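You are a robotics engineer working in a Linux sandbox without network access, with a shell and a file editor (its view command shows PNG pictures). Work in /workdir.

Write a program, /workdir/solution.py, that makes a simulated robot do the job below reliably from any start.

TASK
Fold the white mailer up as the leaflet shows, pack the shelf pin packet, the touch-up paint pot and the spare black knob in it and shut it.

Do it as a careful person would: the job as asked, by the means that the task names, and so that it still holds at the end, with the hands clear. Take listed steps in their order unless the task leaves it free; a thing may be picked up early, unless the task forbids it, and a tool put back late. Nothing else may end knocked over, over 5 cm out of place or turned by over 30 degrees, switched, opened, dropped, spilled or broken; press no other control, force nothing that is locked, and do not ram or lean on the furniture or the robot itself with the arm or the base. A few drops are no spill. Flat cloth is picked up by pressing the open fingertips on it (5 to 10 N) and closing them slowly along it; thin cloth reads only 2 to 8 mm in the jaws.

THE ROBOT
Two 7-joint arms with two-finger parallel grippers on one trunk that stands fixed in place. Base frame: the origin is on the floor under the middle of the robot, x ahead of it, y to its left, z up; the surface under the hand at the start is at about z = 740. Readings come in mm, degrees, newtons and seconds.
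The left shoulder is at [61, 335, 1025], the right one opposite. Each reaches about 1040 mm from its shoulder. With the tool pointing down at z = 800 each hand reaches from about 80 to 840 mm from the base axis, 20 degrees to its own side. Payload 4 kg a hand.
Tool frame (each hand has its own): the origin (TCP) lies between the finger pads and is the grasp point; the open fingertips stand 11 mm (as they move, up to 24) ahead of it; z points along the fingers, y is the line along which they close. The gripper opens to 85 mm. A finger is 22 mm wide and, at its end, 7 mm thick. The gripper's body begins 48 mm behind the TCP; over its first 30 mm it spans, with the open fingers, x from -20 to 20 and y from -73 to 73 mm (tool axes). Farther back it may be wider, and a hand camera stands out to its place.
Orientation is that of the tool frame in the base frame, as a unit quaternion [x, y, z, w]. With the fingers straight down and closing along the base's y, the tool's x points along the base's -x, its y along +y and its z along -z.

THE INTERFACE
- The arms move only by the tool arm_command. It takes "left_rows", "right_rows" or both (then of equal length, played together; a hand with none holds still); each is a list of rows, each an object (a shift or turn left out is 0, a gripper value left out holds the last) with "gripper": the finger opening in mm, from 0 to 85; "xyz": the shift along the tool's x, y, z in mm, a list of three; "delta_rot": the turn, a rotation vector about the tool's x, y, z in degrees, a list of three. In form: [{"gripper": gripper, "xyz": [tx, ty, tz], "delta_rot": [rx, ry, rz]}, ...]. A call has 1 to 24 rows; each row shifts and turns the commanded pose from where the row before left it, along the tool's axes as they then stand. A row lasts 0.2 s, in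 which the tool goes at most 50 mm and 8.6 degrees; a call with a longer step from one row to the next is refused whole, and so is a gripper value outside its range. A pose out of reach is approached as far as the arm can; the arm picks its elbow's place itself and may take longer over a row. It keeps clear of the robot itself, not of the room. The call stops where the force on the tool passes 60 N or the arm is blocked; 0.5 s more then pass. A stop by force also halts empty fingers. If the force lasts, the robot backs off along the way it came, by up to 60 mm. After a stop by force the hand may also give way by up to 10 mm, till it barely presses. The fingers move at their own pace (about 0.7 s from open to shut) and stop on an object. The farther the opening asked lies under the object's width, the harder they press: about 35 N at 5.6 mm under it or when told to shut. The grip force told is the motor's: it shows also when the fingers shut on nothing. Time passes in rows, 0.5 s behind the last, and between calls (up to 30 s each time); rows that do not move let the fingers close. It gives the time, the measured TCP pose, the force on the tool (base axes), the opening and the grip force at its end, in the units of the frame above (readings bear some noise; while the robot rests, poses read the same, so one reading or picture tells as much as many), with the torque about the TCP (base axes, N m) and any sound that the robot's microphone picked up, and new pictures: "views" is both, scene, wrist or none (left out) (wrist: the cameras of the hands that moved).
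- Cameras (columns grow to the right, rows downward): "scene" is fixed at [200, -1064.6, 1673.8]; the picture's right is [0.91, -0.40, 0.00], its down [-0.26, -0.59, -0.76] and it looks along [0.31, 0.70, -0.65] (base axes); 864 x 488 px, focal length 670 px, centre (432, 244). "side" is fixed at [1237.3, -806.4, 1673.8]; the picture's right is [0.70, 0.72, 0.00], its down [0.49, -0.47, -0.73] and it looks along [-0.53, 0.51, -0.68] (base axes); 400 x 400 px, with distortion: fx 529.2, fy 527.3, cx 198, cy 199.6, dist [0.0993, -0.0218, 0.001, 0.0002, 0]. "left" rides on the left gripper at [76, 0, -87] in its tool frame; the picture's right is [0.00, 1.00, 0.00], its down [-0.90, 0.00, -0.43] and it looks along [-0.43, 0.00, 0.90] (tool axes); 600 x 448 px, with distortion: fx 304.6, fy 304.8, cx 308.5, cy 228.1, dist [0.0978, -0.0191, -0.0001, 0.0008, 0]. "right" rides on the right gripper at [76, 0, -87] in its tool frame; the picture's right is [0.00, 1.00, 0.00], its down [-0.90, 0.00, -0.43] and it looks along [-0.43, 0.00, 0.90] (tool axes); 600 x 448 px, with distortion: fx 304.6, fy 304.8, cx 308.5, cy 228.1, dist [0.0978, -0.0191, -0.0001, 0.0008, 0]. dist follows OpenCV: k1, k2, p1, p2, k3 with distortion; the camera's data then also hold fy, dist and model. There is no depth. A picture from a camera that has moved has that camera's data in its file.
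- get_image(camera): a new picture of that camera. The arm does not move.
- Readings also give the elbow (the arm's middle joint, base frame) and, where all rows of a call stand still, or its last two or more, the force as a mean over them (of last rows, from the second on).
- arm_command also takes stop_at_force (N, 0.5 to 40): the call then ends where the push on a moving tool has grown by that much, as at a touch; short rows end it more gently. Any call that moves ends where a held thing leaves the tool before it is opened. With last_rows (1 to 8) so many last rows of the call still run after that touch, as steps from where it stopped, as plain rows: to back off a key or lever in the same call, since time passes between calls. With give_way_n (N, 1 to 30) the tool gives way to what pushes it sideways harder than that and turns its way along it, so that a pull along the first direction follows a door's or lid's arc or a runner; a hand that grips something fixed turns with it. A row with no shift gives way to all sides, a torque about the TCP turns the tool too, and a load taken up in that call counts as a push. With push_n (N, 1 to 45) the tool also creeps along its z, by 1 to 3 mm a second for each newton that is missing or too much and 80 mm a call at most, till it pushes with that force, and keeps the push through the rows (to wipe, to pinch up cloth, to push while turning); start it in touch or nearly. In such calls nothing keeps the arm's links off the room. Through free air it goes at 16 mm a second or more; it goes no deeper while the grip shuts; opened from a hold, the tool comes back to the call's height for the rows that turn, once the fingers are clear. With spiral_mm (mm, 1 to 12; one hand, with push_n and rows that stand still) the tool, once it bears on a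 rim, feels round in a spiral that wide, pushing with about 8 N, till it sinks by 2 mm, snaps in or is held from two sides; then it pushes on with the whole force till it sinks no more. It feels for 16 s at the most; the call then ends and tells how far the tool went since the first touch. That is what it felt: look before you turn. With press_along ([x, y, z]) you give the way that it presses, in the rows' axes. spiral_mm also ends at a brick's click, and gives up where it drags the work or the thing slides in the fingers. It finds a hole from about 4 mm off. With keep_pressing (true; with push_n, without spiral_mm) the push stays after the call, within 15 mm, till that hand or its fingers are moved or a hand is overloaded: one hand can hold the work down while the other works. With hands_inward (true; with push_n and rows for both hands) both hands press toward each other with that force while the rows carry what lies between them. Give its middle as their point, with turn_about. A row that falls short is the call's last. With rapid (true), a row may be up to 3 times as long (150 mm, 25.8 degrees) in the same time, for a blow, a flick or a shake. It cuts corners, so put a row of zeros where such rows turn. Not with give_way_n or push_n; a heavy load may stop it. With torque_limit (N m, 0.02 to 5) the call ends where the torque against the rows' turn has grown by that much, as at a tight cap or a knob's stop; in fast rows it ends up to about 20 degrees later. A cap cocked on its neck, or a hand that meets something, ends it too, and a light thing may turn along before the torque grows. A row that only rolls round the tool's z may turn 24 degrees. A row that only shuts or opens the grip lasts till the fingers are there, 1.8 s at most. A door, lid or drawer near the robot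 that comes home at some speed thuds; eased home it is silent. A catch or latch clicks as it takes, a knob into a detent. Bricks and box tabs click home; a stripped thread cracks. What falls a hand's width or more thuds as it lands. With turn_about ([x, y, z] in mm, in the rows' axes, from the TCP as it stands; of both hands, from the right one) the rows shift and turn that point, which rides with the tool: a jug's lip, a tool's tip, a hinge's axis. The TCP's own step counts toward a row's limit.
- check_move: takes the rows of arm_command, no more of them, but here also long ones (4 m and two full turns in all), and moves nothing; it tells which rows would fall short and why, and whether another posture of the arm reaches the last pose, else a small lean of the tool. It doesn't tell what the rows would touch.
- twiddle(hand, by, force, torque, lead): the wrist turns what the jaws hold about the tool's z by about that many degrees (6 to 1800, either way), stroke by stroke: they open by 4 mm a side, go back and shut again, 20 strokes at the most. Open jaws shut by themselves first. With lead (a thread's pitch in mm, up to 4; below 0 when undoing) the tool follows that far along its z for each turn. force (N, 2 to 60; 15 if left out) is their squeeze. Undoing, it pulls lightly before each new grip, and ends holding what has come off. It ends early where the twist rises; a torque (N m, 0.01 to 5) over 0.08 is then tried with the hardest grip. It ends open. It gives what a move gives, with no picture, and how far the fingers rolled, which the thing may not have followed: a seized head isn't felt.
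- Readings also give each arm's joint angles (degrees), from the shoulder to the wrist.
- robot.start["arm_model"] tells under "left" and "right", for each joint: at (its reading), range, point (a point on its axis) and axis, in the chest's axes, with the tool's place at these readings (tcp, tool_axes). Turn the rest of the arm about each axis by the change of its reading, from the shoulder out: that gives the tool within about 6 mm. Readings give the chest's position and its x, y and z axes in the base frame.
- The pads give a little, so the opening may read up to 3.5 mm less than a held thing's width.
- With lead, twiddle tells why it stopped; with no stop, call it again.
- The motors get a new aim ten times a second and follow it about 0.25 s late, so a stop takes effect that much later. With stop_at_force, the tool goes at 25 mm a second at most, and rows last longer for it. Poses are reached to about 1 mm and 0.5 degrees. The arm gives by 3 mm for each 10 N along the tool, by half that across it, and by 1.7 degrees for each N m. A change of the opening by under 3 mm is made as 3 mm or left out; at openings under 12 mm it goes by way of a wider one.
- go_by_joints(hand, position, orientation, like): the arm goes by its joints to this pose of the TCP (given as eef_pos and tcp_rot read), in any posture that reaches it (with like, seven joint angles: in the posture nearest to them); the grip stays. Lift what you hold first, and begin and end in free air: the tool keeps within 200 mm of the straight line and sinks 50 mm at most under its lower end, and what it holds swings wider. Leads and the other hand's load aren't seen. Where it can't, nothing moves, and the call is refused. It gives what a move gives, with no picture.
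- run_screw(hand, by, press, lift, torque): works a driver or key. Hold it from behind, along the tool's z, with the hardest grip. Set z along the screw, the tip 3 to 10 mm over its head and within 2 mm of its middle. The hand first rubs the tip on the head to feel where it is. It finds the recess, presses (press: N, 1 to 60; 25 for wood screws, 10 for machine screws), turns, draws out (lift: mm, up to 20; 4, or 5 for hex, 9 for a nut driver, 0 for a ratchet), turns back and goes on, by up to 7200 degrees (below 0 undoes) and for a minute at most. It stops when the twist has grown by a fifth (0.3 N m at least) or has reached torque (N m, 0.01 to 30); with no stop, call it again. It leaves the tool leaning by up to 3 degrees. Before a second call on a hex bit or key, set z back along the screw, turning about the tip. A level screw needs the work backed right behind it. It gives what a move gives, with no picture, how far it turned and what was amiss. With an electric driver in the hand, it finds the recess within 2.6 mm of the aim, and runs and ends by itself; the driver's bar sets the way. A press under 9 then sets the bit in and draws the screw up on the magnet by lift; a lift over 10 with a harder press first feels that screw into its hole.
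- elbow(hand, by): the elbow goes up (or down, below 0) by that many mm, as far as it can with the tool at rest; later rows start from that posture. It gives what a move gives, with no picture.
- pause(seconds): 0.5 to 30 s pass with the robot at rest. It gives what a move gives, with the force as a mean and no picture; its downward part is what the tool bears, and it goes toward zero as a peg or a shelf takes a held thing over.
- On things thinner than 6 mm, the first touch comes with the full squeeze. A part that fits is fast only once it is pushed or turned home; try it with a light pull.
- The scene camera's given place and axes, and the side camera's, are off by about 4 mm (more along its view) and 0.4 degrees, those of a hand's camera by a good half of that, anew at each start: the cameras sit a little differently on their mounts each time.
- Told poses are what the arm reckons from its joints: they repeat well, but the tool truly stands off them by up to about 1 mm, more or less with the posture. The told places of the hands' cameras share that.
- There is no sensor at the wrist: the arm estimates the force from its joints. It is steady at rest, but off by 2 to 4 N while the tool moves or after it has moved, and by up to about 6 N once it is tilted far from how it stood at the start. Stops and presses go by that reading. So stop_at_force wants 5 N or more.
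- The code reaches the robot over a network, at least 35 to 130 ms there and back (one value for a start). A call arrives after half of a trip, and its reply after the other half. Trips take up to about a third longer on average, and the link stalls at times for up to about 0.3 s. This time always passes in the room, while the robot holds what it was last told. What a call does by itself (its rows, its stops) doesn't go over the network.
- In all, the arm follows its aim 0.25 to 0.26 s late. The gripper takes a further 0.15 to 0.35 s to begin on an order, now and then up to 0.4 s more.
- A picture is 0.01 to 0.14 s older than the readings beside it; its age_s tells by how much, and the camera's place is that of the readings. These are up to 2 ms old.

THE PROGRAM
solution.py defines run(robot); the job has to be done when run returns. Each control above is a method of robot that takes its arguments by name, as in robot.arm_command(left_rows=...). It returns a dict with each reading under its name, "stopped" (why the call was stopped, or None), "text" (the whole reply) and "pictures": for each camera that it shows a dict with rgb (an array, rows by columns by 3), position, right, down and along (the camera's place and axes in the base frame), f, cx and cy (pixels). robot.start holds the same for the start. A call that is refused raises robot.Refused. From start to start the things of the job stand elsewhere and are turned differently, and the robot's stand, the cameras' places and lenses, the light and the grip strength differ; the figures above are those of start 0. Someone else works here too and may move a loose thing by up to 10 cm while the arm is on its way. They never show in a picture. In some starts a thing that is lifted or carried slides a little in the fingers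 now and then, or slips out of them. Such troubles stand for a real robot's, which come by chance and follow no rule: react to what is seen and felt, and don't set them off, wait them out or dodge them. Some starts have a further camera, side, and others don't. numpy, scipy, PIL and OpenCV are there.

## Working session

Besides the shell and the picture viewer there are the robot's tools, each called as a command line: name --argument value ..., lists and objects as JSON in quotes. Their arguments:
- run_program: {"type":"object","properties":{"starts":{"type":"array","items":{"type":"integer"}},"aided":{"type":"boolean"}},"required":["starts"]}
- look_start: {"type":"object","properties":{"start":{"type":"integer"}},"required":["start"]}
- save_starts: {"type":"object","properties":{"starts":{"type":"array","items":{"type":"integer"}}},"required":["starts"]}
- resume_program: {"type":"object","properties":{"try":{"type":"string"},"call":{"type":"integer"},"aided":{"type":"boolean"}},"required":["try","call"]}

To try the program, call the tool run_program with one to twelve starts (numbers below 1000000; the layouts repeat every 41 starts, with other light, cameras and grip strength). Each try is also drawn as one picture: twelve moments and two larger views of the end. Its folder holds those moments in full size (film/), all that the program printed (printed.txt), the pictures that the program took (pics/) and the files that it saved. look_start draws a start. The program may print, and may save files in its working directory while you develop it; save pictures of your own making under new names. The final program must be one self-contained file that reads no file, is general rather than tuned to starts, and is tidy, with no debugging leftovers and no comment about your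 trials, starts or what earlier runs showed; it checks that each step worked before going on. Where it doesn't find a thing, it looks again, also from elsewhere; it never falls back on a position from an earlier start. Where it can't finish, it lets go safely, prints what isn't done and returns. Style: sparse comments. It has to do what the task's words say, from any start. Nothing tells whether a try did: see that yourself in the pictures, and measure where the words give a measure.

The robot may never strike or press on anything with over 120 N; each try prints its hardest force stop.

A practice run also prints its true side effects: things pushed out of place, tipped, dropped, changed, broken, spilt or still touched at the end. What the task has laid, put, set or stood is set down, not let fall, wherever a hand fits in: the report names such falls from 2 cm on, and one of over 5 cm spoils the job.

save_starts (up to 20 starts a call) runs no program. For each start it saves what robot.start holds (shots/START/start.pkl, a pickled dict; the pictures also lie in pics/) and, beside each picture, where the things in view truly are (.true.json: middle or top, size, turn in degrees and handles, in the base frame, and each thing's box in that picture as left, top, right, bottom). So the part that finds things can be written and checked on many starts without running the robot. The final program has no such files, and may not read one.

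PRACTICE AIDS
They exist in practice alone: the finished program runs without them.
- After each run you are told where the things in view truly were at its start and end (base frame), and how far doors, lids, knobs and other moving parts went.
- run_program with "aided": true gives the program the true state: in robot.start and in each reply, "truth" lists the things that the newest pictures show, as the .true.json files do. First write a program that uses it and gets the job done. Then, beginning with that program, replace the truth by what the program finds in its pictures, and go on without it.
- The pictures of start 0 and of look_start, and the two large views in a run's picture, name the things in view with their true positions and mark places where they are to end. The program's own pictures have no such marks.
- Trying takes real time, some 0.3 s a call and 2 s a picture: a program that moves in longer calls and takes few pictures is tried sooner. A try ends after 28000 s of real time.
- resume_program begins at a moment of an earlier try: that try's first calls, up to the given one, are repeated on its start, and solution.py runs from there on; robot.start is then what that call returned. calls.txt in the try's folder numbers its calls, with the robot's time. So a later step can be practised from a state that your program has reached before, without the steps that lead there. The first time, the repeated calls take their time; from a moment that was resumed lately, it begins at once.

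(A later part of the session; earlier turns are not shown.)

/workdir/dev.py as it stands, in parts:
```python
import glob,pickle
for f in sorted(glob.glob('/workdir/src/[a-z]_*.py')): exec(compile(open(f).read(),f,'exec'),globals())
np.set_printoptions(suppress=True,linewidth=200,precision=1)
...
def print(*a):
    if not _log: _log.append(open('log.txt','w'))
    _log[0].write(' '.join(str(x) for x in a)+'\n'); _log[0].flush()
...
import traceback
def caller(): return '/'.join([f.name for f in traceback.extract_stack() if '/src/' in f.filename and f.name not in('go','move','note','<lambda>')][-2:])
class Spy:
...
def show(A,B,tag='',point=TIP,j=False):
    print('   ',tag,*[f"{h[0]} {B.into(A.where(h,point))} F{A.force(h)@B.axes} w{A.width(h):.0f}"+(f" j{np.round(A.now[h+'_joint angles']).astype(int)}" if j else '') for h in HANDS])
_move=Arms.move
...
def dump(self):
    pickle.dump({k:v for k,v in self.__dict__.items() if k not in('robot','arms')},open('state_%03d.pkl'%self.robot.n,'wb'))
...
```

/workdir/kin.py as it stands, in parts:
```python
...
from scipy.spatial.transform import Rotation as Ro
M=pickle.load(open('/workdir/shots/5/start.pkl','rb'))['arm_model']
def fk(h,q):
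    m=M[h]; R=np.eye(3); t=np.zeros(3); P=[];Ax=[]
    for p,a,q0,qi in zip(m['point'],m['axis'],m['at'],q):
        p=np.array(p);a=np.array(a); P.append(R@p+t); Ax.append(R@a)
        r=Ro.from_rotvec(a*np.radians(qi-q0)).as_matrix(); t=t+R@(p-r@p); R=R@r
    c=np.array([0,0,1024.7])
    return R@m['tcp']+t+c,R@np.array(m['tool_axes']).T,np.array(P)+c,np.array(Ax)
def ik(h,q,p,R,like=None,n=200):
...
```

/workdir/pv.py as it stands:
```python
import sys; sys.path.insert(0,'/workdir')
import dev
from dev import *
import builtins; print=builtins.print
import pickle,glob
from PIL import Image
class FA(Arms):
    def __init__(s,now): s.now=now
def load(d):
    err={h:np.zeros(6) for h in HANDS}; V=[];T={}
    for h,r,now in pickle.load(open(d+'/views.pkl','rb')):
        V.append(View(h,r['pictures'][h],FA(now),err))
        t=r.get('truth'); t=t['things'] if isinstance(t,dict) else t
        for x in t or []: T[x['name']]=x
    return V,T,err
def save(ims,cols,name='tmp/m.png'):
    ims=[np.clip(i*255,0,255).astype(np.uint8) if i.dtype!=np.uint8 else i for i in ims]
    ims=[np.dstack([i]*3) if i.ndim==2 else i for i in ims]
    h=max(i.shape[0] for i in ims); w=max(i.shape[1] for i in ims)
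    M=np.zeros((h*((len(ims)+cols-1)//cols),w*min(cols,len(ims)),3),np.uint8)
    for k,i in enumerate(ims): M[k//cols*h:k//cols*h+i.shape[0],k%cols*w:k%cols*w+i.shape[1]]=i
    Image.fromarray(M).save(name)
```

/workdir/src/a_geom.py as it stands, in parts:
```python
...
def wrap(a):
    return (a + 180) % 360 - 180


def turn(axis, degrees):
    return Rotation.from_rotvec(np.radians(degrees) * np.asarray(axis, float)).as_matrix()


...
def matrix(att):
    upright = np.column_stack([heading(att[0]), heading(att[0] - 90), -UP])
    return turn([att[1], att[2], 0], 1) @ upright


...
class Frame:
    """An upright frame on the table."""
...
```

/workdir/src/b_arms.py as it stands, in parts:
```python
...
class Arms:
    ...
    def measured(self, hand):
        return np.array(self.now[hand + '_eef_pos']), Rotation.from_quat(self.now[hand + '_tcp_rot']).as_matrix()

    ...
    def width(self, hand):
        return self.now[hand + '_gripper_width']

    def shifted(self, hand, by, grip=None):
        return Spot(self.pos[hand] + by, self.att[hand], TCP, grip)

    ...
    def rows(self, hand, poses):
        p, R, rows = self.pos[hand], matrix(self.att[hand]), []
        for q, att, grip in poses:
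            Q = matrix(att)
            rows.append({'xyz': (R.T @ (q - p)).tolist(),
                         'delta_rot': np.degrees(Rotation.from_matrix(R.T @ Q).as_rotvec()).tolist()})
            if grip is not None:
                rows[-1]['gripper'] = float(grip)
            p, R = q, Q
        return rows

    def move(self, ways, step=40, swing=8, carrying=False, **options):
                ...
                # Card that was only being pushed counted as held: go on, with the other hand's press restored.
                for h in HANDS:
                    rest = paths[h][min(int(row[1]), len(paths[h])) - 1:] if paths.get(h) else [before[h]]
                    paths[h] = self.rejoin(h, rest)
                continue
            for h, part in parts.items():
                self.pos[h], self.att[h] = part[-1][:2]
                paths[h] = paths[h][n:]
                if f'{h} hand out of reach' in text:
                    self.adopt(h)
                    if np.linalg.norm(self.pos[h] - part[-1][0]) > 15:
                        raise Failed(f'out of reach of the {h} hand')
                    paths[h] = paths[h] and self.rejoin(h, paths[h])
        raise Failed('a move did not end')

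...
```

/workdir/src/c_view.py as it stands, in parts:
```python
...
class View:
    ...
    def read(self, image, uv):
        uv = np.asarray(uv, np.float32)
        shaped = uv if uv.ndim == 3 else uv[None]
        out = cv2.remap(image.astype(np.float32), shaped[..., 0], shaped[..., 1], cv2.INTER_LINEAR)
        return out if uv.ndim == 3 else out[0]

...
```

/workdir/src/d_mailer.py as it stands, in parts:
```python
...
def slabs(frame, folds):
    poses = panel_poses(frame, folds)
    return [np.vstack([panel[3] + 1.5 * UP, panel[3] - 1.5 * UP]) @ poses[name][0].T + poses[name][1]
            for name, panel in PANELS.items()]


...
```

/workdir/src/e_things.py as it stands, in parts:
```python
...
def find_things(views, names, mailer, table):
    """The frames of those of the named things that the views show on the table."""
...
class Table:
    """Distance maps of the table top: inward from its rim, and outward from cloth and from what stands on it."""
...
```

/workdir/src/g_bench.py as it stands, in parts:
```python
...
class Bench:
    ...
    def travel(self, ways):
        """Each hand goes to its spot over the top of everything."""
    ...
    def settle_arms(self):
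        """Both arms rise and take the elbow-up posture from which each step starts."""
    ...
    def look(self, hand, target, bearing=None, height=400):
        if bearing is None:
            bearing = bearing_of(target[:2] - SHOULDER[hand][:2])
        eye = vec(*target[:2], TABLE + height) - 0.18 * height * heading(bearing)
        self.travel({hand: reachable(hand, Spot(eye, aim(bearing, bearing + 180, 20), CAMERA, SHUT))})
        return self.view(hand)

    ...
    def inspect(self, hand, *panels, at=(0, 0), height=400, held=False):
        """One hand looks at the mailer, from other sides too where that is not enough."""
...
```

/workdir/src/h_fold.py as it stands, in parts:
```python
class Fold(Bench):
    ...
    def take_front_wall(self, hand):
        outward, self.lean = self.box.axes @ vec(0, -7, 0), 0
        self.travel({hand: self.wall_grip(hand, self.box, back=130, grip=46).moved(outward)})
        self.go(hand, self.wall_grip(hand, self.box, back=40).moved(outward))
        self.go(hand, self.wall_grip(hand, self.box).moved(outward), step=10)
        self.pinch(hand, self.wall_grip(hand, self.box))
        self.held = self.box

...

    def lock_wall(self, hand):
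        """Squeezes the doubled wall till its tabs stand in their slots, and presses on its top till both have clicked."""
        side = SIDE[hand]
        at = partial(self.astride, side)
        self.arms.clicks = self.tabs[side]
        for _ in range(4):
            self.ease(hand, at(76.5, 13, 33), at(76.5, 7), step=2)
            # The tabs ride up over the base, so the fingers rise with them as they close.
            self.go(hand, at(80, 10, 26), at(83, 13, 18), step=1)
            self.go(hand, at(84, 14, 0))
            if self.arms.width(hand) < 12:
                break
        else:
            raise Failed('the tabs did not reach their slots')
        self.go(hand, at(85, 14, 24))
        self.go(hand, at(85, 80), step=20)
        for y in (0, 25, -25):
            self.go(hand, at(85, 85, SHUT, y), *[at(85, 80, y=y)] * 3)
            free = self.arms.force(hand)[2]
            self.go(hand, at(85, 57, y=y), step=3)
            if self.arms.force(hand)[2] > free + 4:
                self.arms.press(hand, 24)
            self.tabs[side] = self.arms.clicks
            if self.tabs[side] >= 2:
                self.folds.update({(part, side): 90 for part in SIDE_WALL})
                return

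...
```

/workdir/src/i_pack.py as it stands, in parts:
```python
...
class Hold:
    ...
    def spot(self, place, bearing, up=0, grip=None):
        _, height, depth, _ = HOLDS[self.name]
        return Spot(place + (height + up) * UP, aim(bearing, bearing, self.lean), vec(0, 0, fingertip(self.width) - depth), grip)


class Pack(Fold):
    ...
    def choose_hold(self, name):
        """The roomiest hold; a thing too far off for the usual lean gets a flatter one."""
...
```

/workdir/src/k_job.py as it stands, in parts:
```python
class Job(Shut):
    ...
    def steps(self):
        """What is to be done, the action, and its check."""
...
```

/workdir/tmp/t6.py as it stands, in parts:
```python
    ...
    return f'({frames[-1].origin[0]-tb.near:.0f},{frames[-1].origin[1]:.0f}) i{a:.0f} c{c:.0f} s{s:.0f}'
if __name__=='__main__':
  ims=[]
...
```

View /workdir/runs/077_start12/film.png

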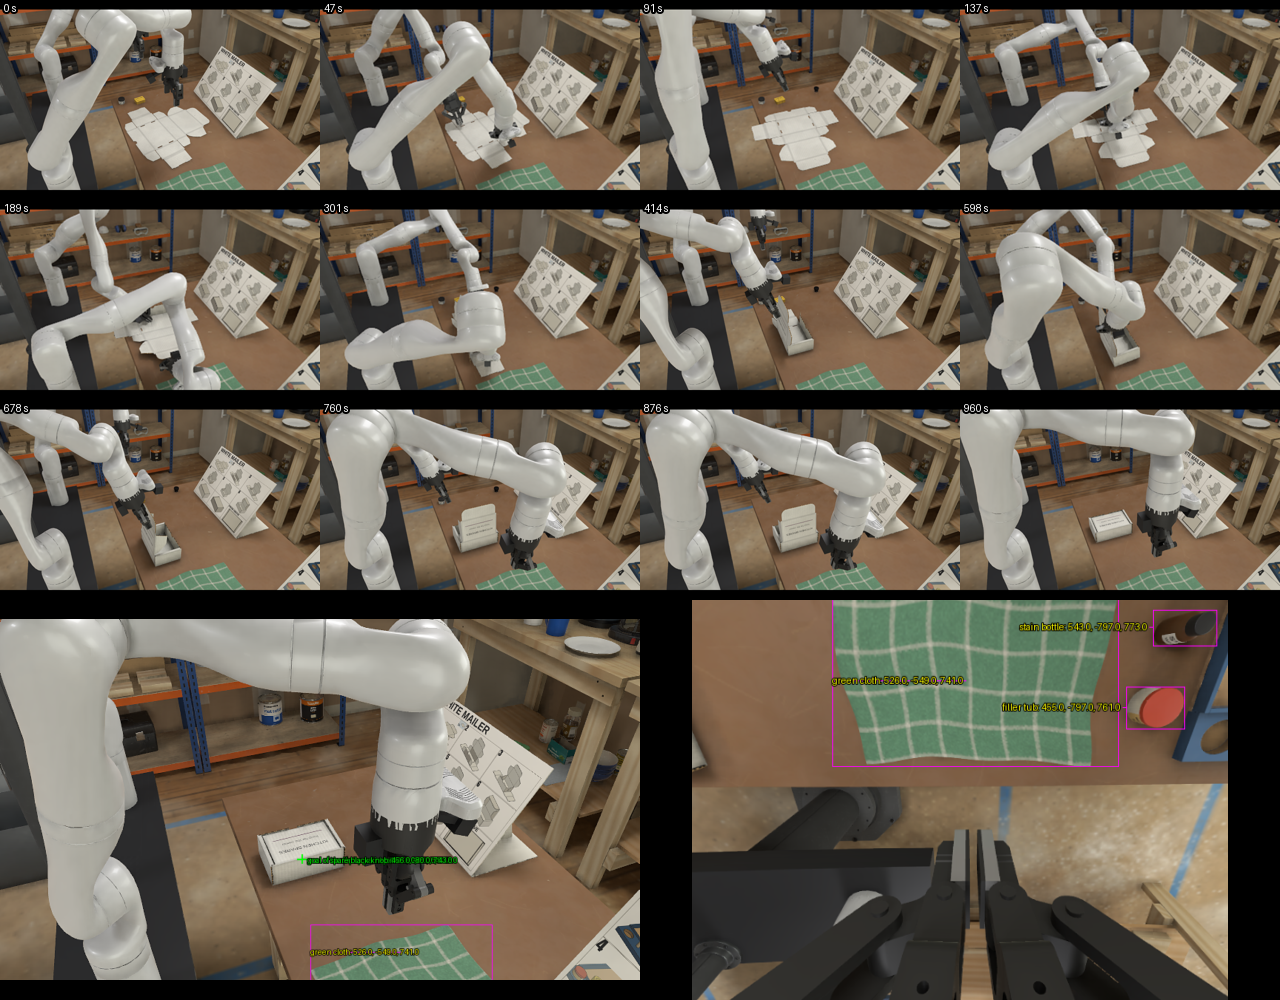

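```bash
cd /workdir; cat > tmp/t8.py <<'E'
from kin import *
from dev import matrix,TIP
np.set_printoptions(precision=0,suppress=True)
def follow(h,q,a,b,n=40,W=np.ones(7),k=0,like=None):
    q=np.array(q,float); p0,R0,_,_=fk(h,q); off=p0-(np.array(a[0])-matrix(np.array(a[1],float))@TIP)
    for t in np.arange(1,n+1)/n:
        att=np.array(a[1])*(1-t)+np.array(b[1])*t; R=matrix(att); p=np.array(a[0])*(1-t)+np.array(b[0])*t-R@TIP+off
        for i in range(3):
            p0,R0,P,Ax=fk(h,q)
            e=np.r_[(p-p0)/300,Ro.from_matrix(R@R0.T).as_rotvec()]
            J=np.vstack([np.cross(Ax,p0-P).T/300,Ax.T])
            Ji=(W[:,None]*J.T)@np.linalg.inv((J*W)@J.T+1e-5*np.eye(6))
            q+=np.degrees(Ji@e)
    return q
C=[('right',[-75,48,-93,84,38,94,-13],([430,-503,1020],[0,10,0]),([399,-314,1010],[0,0,-20]),[-88,26,-117,120,38,60,-44]),
('right',[-33,79,-56,55,18,80,-71],([611,-283,758],[-70,39,14]),([538,-221,758],[-110,39,-14]),[-47,64,-51,112,7,15,-99]),
('right',[-88,26,-117,120,38,60,-44],([399,-314,1010],[0,0,-20]),([611,-313,858],[-70,39,14]),[-35,72,-57,51,14,90,-72]),
('left',[30.5,20,-29.1,90.8,29.8,63.4,-68.9],([430,290,1020],[360,-10,0]),([428,-42,879],[361,1,-35]),[56,31,-11,109,61,44,-114]),
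('left',[9,42,-18,84,151,-46,-92],([560,-36,895],[270,-35,0]),([430,237,1020],[360,-10,0]),[34,10,35,98,164,-74,-176])]
for h,q,a,b,r in C: print(follow(h,q,a,b),np.array(r))
E
./R tmp/t8.py
```

```text
[ -87.   25. -117.  119.   38.   59.  -45.] [ -88   26 -117  120   38   60  -44]
[ -46.   63.  -51.  112.   10.   16. -102.] [-47  64 -51 112   7  15 -99]
[-36.  71. -57.  53.  14.  88. -73.] [-35  72 -57  51  14  90 -72]
[ 73.  67. -10.  33.  44.  77. -86.] [  56   31  -11  109   61   44 -114]
[  16.    9.   13.   98.  167.  -72. -180.] [  34   10   35   98  164  -74 -176]
```

```bash
cd /workdir; ls runs/*/views.pkl | tr '\n' ' ' | sed 's/runs\///g;s/\/views.pkl//g'; echo; cat tmp/t7.py | head -40; cat tmp/t3.py
```

```text
040_start0 040_start13 040_start15 040_start21 040_start22 040_start28 040_start3 040_start8 
import json,glob,numpy as np
rows=[]
for d in sorted(glob.glob('shots/*'),key=lambda s:int(s.split('/')[1])):
    T={}
    for f in glob.glob(d+'/pics/*.true.json')+glob.glob(d+'/*.true.json'):
        t=json.load(open(f)); t=t['things'] if isinstance(t,dict) else t
        for x in t: T[x['name']]=x
    o=[]
    for n in ('shelf pin packet','touch-up paint pot','spare black knob'):
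        if n in T:
            c=T[n]['centre']; o.append('%4.0f,%4.0f d%3.0f'%(c[0],c[1],np.hypot(c[0]-61,c[1]-335)))
        else: o.append(' '*14)
    m=T.get('white mailer')
    print(d[6:].rjust(2),' | '.join(o),'|',m and (m['centre'][:2],m['yaw']))
from pv import *
import time
np.set_printoptions(precision=2)
res={}
for d in sorted(glob.glob('runs/040*')):
    V,T,err=load(d); m=T['white mailer']; tr=vec(*m['centre'][:2],m['yaw'])
    def e(B): return vec(*(B.origin[:2]-tr[:2]),wrap(B.yaw-tr[2]))
    t=time.time(); B=search_mailer(V,{},vec(560,-150,740),300,range(0,360,4)); t1=time.time()
    one=[fit_mailer([v],B,{}) for v in V]; t2=time.time()
    C,_,q=fit_mailer(V,B,{},True); t3=time.time()
    two=[fit_mailer([v],B,{}) for v in V]
    print(d,'coarse',e(B),'cal',e(C),round(q,2),err['left'],err['right'],np.round([t1-t,t2-t1,t3-t2],1))
    print('   raw',*[e(o[0]) for o in one],'\n   cal',*[e(o[0]) for o in two],np.round([o[2] for o in two],2))
    for v in V:
        pts,px,n=silhouette(v,C,{}); sh,fall=v.edges(v.pale,px,n,3); k=0
        for name,q in pts.items():
            for a in q:
                if fall[k]>0.2: res.setdefault((round(abs(a[0])),round(a[1])),[]).append(sh[k]*1.45)
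                k+=1
print(' '.join(f'{k}:{np.median(v):.1f}' for k,v in sorted(res.items(),key=lambda kv:np.arctan2(kv[0][1]-50,kv[0][0])) if len(v)>10))
```

```bash
cd /workdir; cat > tmp/mk.py <<'E'
from pv import *
L={}
for d in sorted(glob.glob('runs/040*')):
    V,T,err=load(d); m=T['white mailer']; B=Frame(*m['centre'][:2],TABLE,m['yaw']); tb=Table(V,slabs(B,{}))
    L[d.split('start')[1]]=(B,tb,find_things(V,list(SOLIDS),slabs(B,{}),tb))
for s in ('7','12'):
    S=pickle.load(open(f'runs/077_start{s}/state_016.pkl','rb')); L[s]=(S['box'],S['table'],S['things'])
pickle.dump(L,open('tmp/layouts.pkl','wb'))
for k,(B,t,th) in L.items(): print(k,B.origin[:2],B.yaw,t.near,len(th))
E
./R tmp/mk.py
cat > fake.py <<'E'
"""kinematics-only robot"""
import glob,pickle,traceback,collections,sys
for f in sorted(glob.glob('/workdir/src/[a-z]_*.py')): exec(compile(open(f).read(),f,'exec'),globals())
np.set_printoptions(suppress=True,linewidth=200,precision=0)
M=pickle.load(open('/workdir/shots/5/start.pkl','rb'))['arm_model']; C0=vec(0,0,1024.7)
RNG=np.array(M['left']['range'])
def skew(a): return np.array([[0,-a[2],a[1]],[a[2],0,-a[0]],[-a[1],a[0],0]])
PRE={h:[(np.array(p),np.array(a),skew(a),skew(a)@skew(a),q0) for p,a,q0 in zip(m['point'],m['axis'],m['at'])] for h,m in M.items()}
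I3=np.eye(3)
def fk(h,q):
    R=I3; t=C0; P=[];Ax=[]
    for (p,a,K,K2,q0),qi in zip(PRE[h],q):
        P.append(R@p+t); Ax.append(R@a); th=math.radians(qi-q0)
        r=I3+math.sin(th)*K+(1-math.cos(th))*K2; t=t+R@(p-r@p); R=R@r
    return R@M[h]['tcp']+t,R@np.array(M[h]['tool_axes']).T,np.array(P),np.array(Ax)
def step(h,q,p,R,like=None):
    p0,R0,P,Ax=fk(h,q); D=R@R0.T
    e=np.r_[(p-p0)/300,Rotation.from_matrix(D).as_rotvec()]
    J=np.vstack([np.cross(Ax,p0-P).T/300,Ax.T]); W=np.ones(7)
    for _ in range(3):
        Ji=(W[:,None]*J.T)@np.linalg.inv((J*W)@J.T+2e-4*np.eye(6)); d=Ji@e
        if like is not None: d+=0.2*(np.eye(7)-Ji@J)@np.radians(like-q)
        d=np.degrees(d); d*=min(1,8/max(abs(d).max(),1e-9))
        bad=((q+d<RNG[:,0])|(q+d>RNG[:,1]))&(W>0)
        if not bad.any(): break
        W[bad]=0
    return np.clip(q+d,*RNG.T),np.linalg.norm(e[:3])*300+np.linalg.norm(e[3:])*200
def who(): return '/'.join([f.name for f in traceback.extract_stack() if '/src/' in f.filename and f.name not in('go','move','note','<lambda>','ease','achieve')][1:4])
class Fake:
    Refused=type('Refused',(Exception,),{})
    def __init__(s):
        s.q={h:np.array(M[h]['at']) for h in HANDS}; s.w=dict.fromkeys(HANDS,85); s.cmd={h:fk(h,s.q[h])[:2] for h in HANDS}; s.start=s.reply(); s.ev=[]; s.settles=0; s.step=''
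    def reply(s,text=''):
        r={'text':text,'stopped':None}
        for h in HANDS:
            p,R,P,_=fk(h,s.q[h]); r.update({h+'_eef_pos':p,h+'_tcp_rot':Rotation.from_matrix(R).as_quat(),h+'_force':[0,0,0],h+'_gripper_width':max(s.w[h],3),h+'_joint angles':s.q[h].tolist(),h+'_elbow':P[3]})
        return r
    def arm_command(s,**k):
        text='heard: click, click\n' if 'lock_wall' in who() else ''
        for h in HANDS:
            p,R=s.cmd[h]; Q=[]; worst=0
            for row in k.get(h+'_rows',[]):
                s.w[h]=row.get('gripper',s.w[h]); d=R@row['xyz']; rv=np.array(row.get('delta_rot',[0,0,0]),float); n=1+int(np.linalg.norm(d)/15+np.linalg.norm(rv)/4)
                r=turn(rv/n,1)
                for i in range(n):
                    p=p+d/n; R=R@r
                    for it in range(25):
                        s.q[h],e=step(h,s.q[h],p,R)
                        if e<(25 if it==0 else 1): break
                    else: worst=max(worst,e)
                    Q.append(s.q[h])
            s.cmd[h]=p,R
            if worst>3: text+=f'{h} hand out of reach\n'; s.cmd[h]=fk(h,s.q[h])[:2]
            if Q: s.ev.append((s.step,who(),h,np.array(Q),worst,fk(h,s.q[h])[2][3]))
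        return s.reply(text)
    def pause(s,**k): return s.reply()
    def go_by_joints(s,hand,position,orientation,like):
        q=np.array(like,float); R=Rotation.from_quat(orientation).as_matrix(); s.settles+=1
        for i in range(60): q,e=step(hand,q,np.array(position),R,np.array(like,float) if i<50 else None)
        s.q[hand]=q; s.cmd[hand]=fk(hand,q)[:2]; return s.reply()
class J(Job):
    def view(self,hand): return None
    def read_mailer(self,views,panels=(),*a): return True
    def bear(self,hand,f): self.go(hand,self.arms.shifted(hand,-5*UP))
    def drag(self,router,frames):
        last={}; st=self.stroke
        Job.drag(self,router,frames); k=min(len(frames)-1,9); self.box=frames[k] if abs(wrap(frames[k].yaw-180))>7 else frames[-1]
    def seek(self,name): self.look('left',self.things[name].origin,None,330)
    def hover(self,name):
        self.seek(name); hold,b=self.choose_hold(name); self.travel({'left':hold.spot(self.things[name].origin,b,70,hold.opening)}); return hold,b
    def is_packed(self,name): self.inspect('left',at=(0,-60),height=330); self.packed.add(name); return True
LAY=pickle.load(open('/workdir/tmp/layouts.pkl','rb')) if False else None
def layouts():
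    import dev
    return pickle.load(open('/workdir/tmp/layouts.pkl','rb'))
def play(k,lay,verbose=True):
    import copy
    R=Fake(); j=J(R); j.box,j.table,j.things=copy.deepcopy(lay); j.settle_arms(); out=[]
    for n,(what,action,check) in enumerate(j.steps()):
        R.step=n
        try: j.attempt(action) if 0 else action(); j.settle_arms(); check()
        except Failed as e: out.append(f'FAIL {k} {what}: {e} {R.ev[-1][1]} {R.ev[-1][3][-1]} box {j.box.origin[:2]}'); j.settle_arms()
    seen=set()
    for st,w,h,Q,worst,el in R.ev:
        a=abs(Q).max(0); why='reach' if worst>3 else 'twist' if max(a[[0,2,4]])>135 else 'j7' if a[6]>172 else 'low' if el[2]<930 else None
        if why and (st,h,why) not in seen: seen.add((st,h,why)); out.append(f'  {k} s{st} {why} {h} {w} {Q[abs(Q[:,[0,2,4]]).max(1).argmax()]} {worst:.0f}')
    return out,R
def one(kv): return play(*kv)[0]
if __name__=='__main__':
    from multiprocessing import Pool
    L=layouts(); L={k:v for k,v in L.items() if len(sys.argv)<2 or k in sys.argv[1:]}
    for o in Pool(2).imap(one,L.items()): print('\n'.join(o)) if o else 0
E
sed -i 's/outward, self.lean = self.box.axes @ vec(0, -7, 0), 0/outward, self.lean = self.box.axes @ vec(0, -7, 0), 15/' src/h_fold.py
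export OMP_NUM_THREADS=1 OPENBLAS_NUM_THREADS=1; time ./R fake.py 2>&1 | cut -c1-170 | tail -70
```

```text
0 [ 521. -255.] -112.0 380.0 3
13 [ 539. -255.] -150.0 328.0 3
15 [ 604. -167.] -22.0 428.0 3
21 [ 522. -139.] 66.0 332.0 3
22 [ 536. -253.] 42.0 332.0 3
28 [ 577. -229.] 157.0 328.0 3
3 [ 547. -239.] -148.0 328.0 3
8 [659. -74.] 146.0 428.0 3
7 [ 516.3 -158. ] 293.57233498268715 380.0 3
12 [ 474.9 -110.1] 280.615413637294 332.0 3
FAIL 0 pack the shelf pin packet: the shelf pin packet is not between the fingers pick [  7.7  70.6 -39.   54.2  16.6  77.2 -61. ] box [ 508. -180.]
FAIL 0 pack the paint pot: the paint pot is not between the fingers pick [ 17.6  73.1 -30.2  35.3  22.8  86.  -33.9] box [ 508. -180.]
FAIL 0 pack the black knob: the black knob is not between the fingers pick [ 16.7  52.4 -26.8  85.9  12.4  47.9 -87.8] box [ 508. -180.]
FAIL 13 pack the shelf pin packet: the shelf pin packet is not between the fingers pick [ 11.2  59.1 -37.2  84.7   9.1  44.1 -93.5] box [ 472. -252.]
FAIL 13 pack the paint pot: the paint pot is not between the fingers pick [ 19.6  73.3 -44.   41.6  54.9  79.9  69.6] box [ 472. -252.]
FAIL 13 pack the black knob: the black knob is not between the fingers pick [  18.    47.6  -18.7   93.7    5.9   34.2 -124.8] box [ 472. -252.]
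FAIL 15 pack the shelf pin packet: the shelf pin packet is not between the fingers pick [   3.2   41.8  -20.5  124.9    4.5   -5.8 -149.8] box [ 556. -164.]
FAIL 15 pack the paint pot: the paint pot is not between the fingers pick [  9.9  74.7 -43.   37.   54.5  79.   82.8] box [ 556. -164.]
FAIL 15 pack the black knob: the black knob is not between the fingers pick [   2.4   50.4  -18.    86.7    3.2   41.5 -106.1] box [ 556. -164.]
FAIL 21 pack the shelf pin packet: the shelf pin packet is not between the fingers pick [  -8.    47.5  -24.7  107.4   -3.5   10.8 -127.7] box [ 460. -164.]
FAIL 21 pack the paint pot: the paint pot is not between the fingers pick [ 11.7  71.4 -38.7  44.   45.3  83.3  34.9] box [ 460. -164.]
FAIL 21 pack the black knob: the black knob is not between the fingers pick [   7.2   44.4  -24.2  104.6   12.    29.  -124.5] box [ 460. -164.]
  21 s6 twist right  [-135.8  -29.3 -127.2  103.6  -26.7   60.5   18.7] 0
FAIL 22 pack the shelf pin packet: the shelf pin packet is not between the fingers pick [   2.7   49.4  -24.   102.3    2.1   12.8 -136.5] box [ 460. -164.]
FAIL 22 pack the paint pot: the paint pot is not between the fingers pick [   7.2   43.5  -27.6  109.4   18.3   26.1 -133.2] box [ 460. -164.]
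FAIL 22 pack the black knob: the black knob is not between the fingers pick [  19.3   69.2  -16.9   40.9    5.3   65.7 -116.7] box [ 460. -164.]
FAIL 28 pack the shelf pin packet: the shelf pin packet is not between the fingers pick [  -2.9   43.1  -31.1  132.3   -6.2   -6.4 -119.8] box [ 456. -188.]
FAIL 28 pack the paint pot: the paint pot is not between the fingers pick [  15.1   53.3  -16.6   79.1    3.4   43.7 -116.9] box [ 456. -188.]
FAIL 28 pack the black knob: the black knob is not between the fingers pick [  18.9   43.4  -24.9  107.8   17.    25.3 -141.5] box [ 456. -188.]
  28 s4 j7 left fold_flap/travel [-11.6  28.3 -63.2  87.   19.1  72.5 -51.6] 0
  28 s6 twist right  [-136.9  -29.4 -124.2  105.   -27.8   60.5   23.5] 0
FAIL 3 pack the shelf pin packet: the shelf pin packet is not between the fingers pick [   3.9   52.5  -23.6   93.2    4.5   18.3 -139.7] box [ 456. -192.]
FAIL 3 pack the paint pot: the paint pot is not between the fingers pick [-112.6  -57.5 -114.9  110.2  -75.3   64.9  -56.5] box [ 456. -192.]
FAIL 3 pack the black knob: the black knob is not between the fingers pick [  23.5   44.5  -21.1  102.6   11.2   27.7 -137.5] box [ 456. -192.]
  3 s4 j7 left fold_flap/travel [-10.8  28.5 -63.   86.6  19.3  72.6 -52.1] 0
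  3 s6 twist right  [-138.2  -28.8 -125.6  105.1  -26.9   60.1   23.2] 0
FAIL 8 pack the shelf pin packet: the shelf pin packet is not between the fingers pick [  6.9  67.2 -45.   69.6  70.7  74.9  54. ] box [ 556. -136.]
FAIL 8 pack the paint pot: the paint pot is not between the fingers pick [  -9.    43.1  -29.   111.5   16.8   27.5 -117.4] box [ 556. -136.]
FAIL 8 pack the black knob: the black knob is not between the fingers pick [  59.8   64.4    3.1   62.8  -12.3   15.1 -168.7] box [ 556. -136.]
  8 s9 j7 left pick/travel [  61.5   49.4    8.    50.2  -10.4   42.9 -173.2] 0
FAIL 7 pack the shelf pin packet: the shelf pin packet is not between the fingers pick [ 11.4  64.7 -50.1  82.9  77.1  72.8  50.8] box [ 508. -164.]
FAIL 7 pack the paint pot: the paint pot is not between the fingers pick [   5.6   44.7  -24.   104.1   11.3   29.6 -122.2] box [ 508. -164.]
FAIL 7 pack the black knob: the black knob is not between the fingers pick [ 16.   74.2 -45.6  39.7  57.1  77.3  88.4] box [ 508. -164.]
FAIL 12 pack the shelf pin packet: the shelf pin packet is not between the fingers pick [  0.1  59.1 -28.5  77.7  13.5  70.5 -35.3] box [ 460. -136.]
FAIL 12 pack the paint pot: the paint pot is not between the fingers pick [-127.6  -51.7 -114.3  127.3  -74.6   61.2  -27.7] box [ 460. -136.]
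FAIL 12 pack the black knob: the black knob is not between the fingers pick [  6.6  72.5 -39.5  41.2  49.1  81.7  55.7] box [ 460. -136.]
real	0m17.281s
user	0m32.087s
sys	0m0.455s
```

```bash
cd /workdir; cat > tmp/t9.py <<'E'
from pv import *
fs=sorted(glob.glob(sys.argv[1])); ims=[]
for f in fs:
    D=pickle.load(open(f,'rb'))
    for v in D['views']:
        rgb=v.rgb.astype(np.float32); im=np.ascontiguousarray(np.clip(rgb*230,0,255).astype(np.uint8)); cv2.putText(im,f[-7:-4],(5,20),0,.7,(255,0,0),2); ims.append(cv2.resize(im,None,fx=.66,fy=.66,interpolation=cv2.INTER_AREA))
save(ims[int(sys.argv[2]):int(sys.argv[3])],4)
E
./R tmp/t9.py 'runs/077_start12/read_*.pkl' 2 18
```

```text
(no output)
```

View /workdir/tmp/m.png

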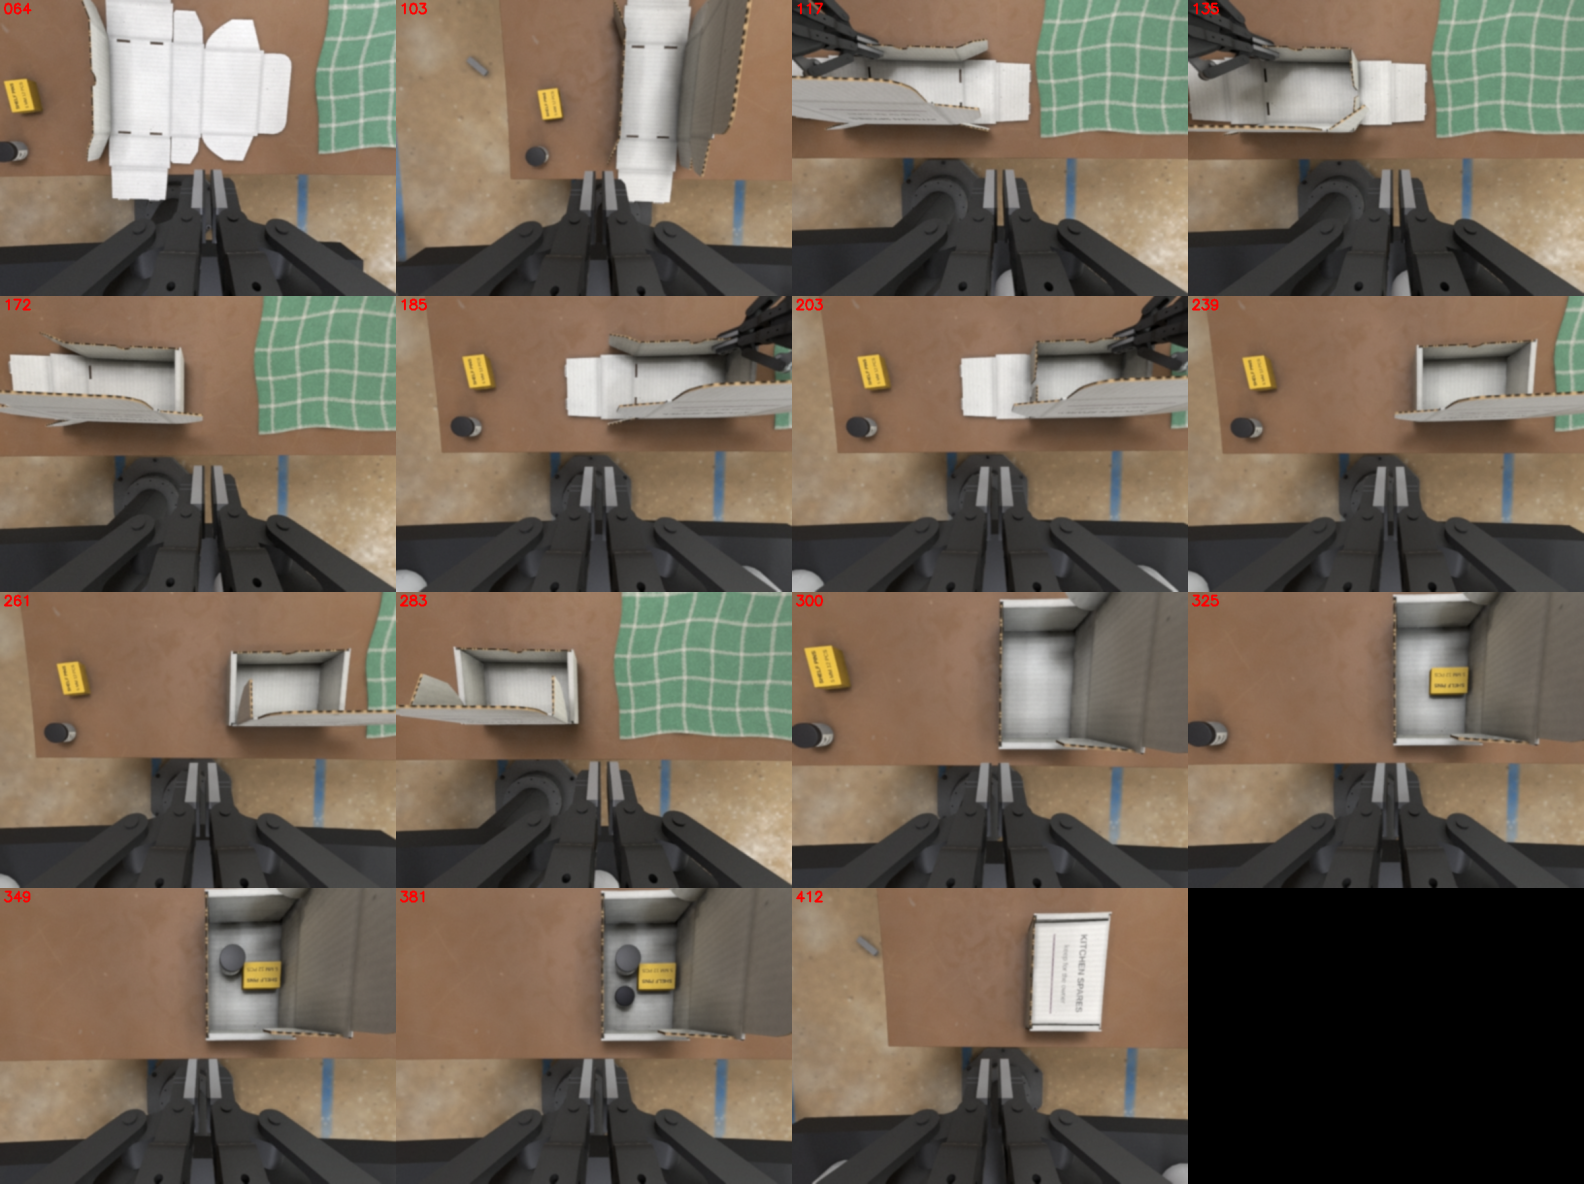

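```bash
cd /workdir; cat > tmp/t10.py <<'E'
from pv import *
fs=['077_start12/read_103','077_start12/read_117','077_start12/read_300','077_start12/read_381','077_start7/read_116','077_start7/read_198','077_start7/read_367','077_start3/read_119']+[f[5:-4] for f in sorted(glob.glob('runs/063_start0/read_*'))[3::4]]
ims=[]
for f in fs[:12]:
    D=pickle.load(open('runs/'+f+'.pkl','rb')); v=D['views'][0]; rgb=v.rgb.astype(np.float32)
    r,g,b=np.moveaxis(np.log(rgb+.02),-1,0); u=r-b; w=1-2.1*abs(u)-4*np.maximum(abs(g-b-.48*u)-.05,0)
    im=cv2.applyColorMap(np.clip((w+.2)/1.2*255,0,255).astype(np.uint8),cv2.COLORMAP_TURBO)[...,::-1]
    ims.append(cv2.resize(im[:330],None,fx=.66,fy=.66,interpolation=cv2.INTER_AREA))
    print(f,np.percentile(w[:200][rgb[:200].min(2)>.75],[5,50]) if (rgb[:200].min(2)>.75).any() else '')
save(ims,4)
E
./R tmp/t10.py
```

```text
077_start12/read_103 [0.9 1. ]
077_start12/read_117 [0.9 0.9]
077_start12/read_300 [0.9 1. ]
077_start12/read_381 [0.9 0.9]
077_start7/read_116 [0.9 0.9]
077_start7/read_198 [0.9 0.9]
077_start7/read_367 [0.9 1. ]
077_start3/read_119 [0.9 1. ]
063_start0/read_087 [0.9 0.9]
063_start0/read_157 [0.9 0.9]
063_start0/read_237 [0.8 0.9]
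063_start0/read_316 [0.9 0.9]
```

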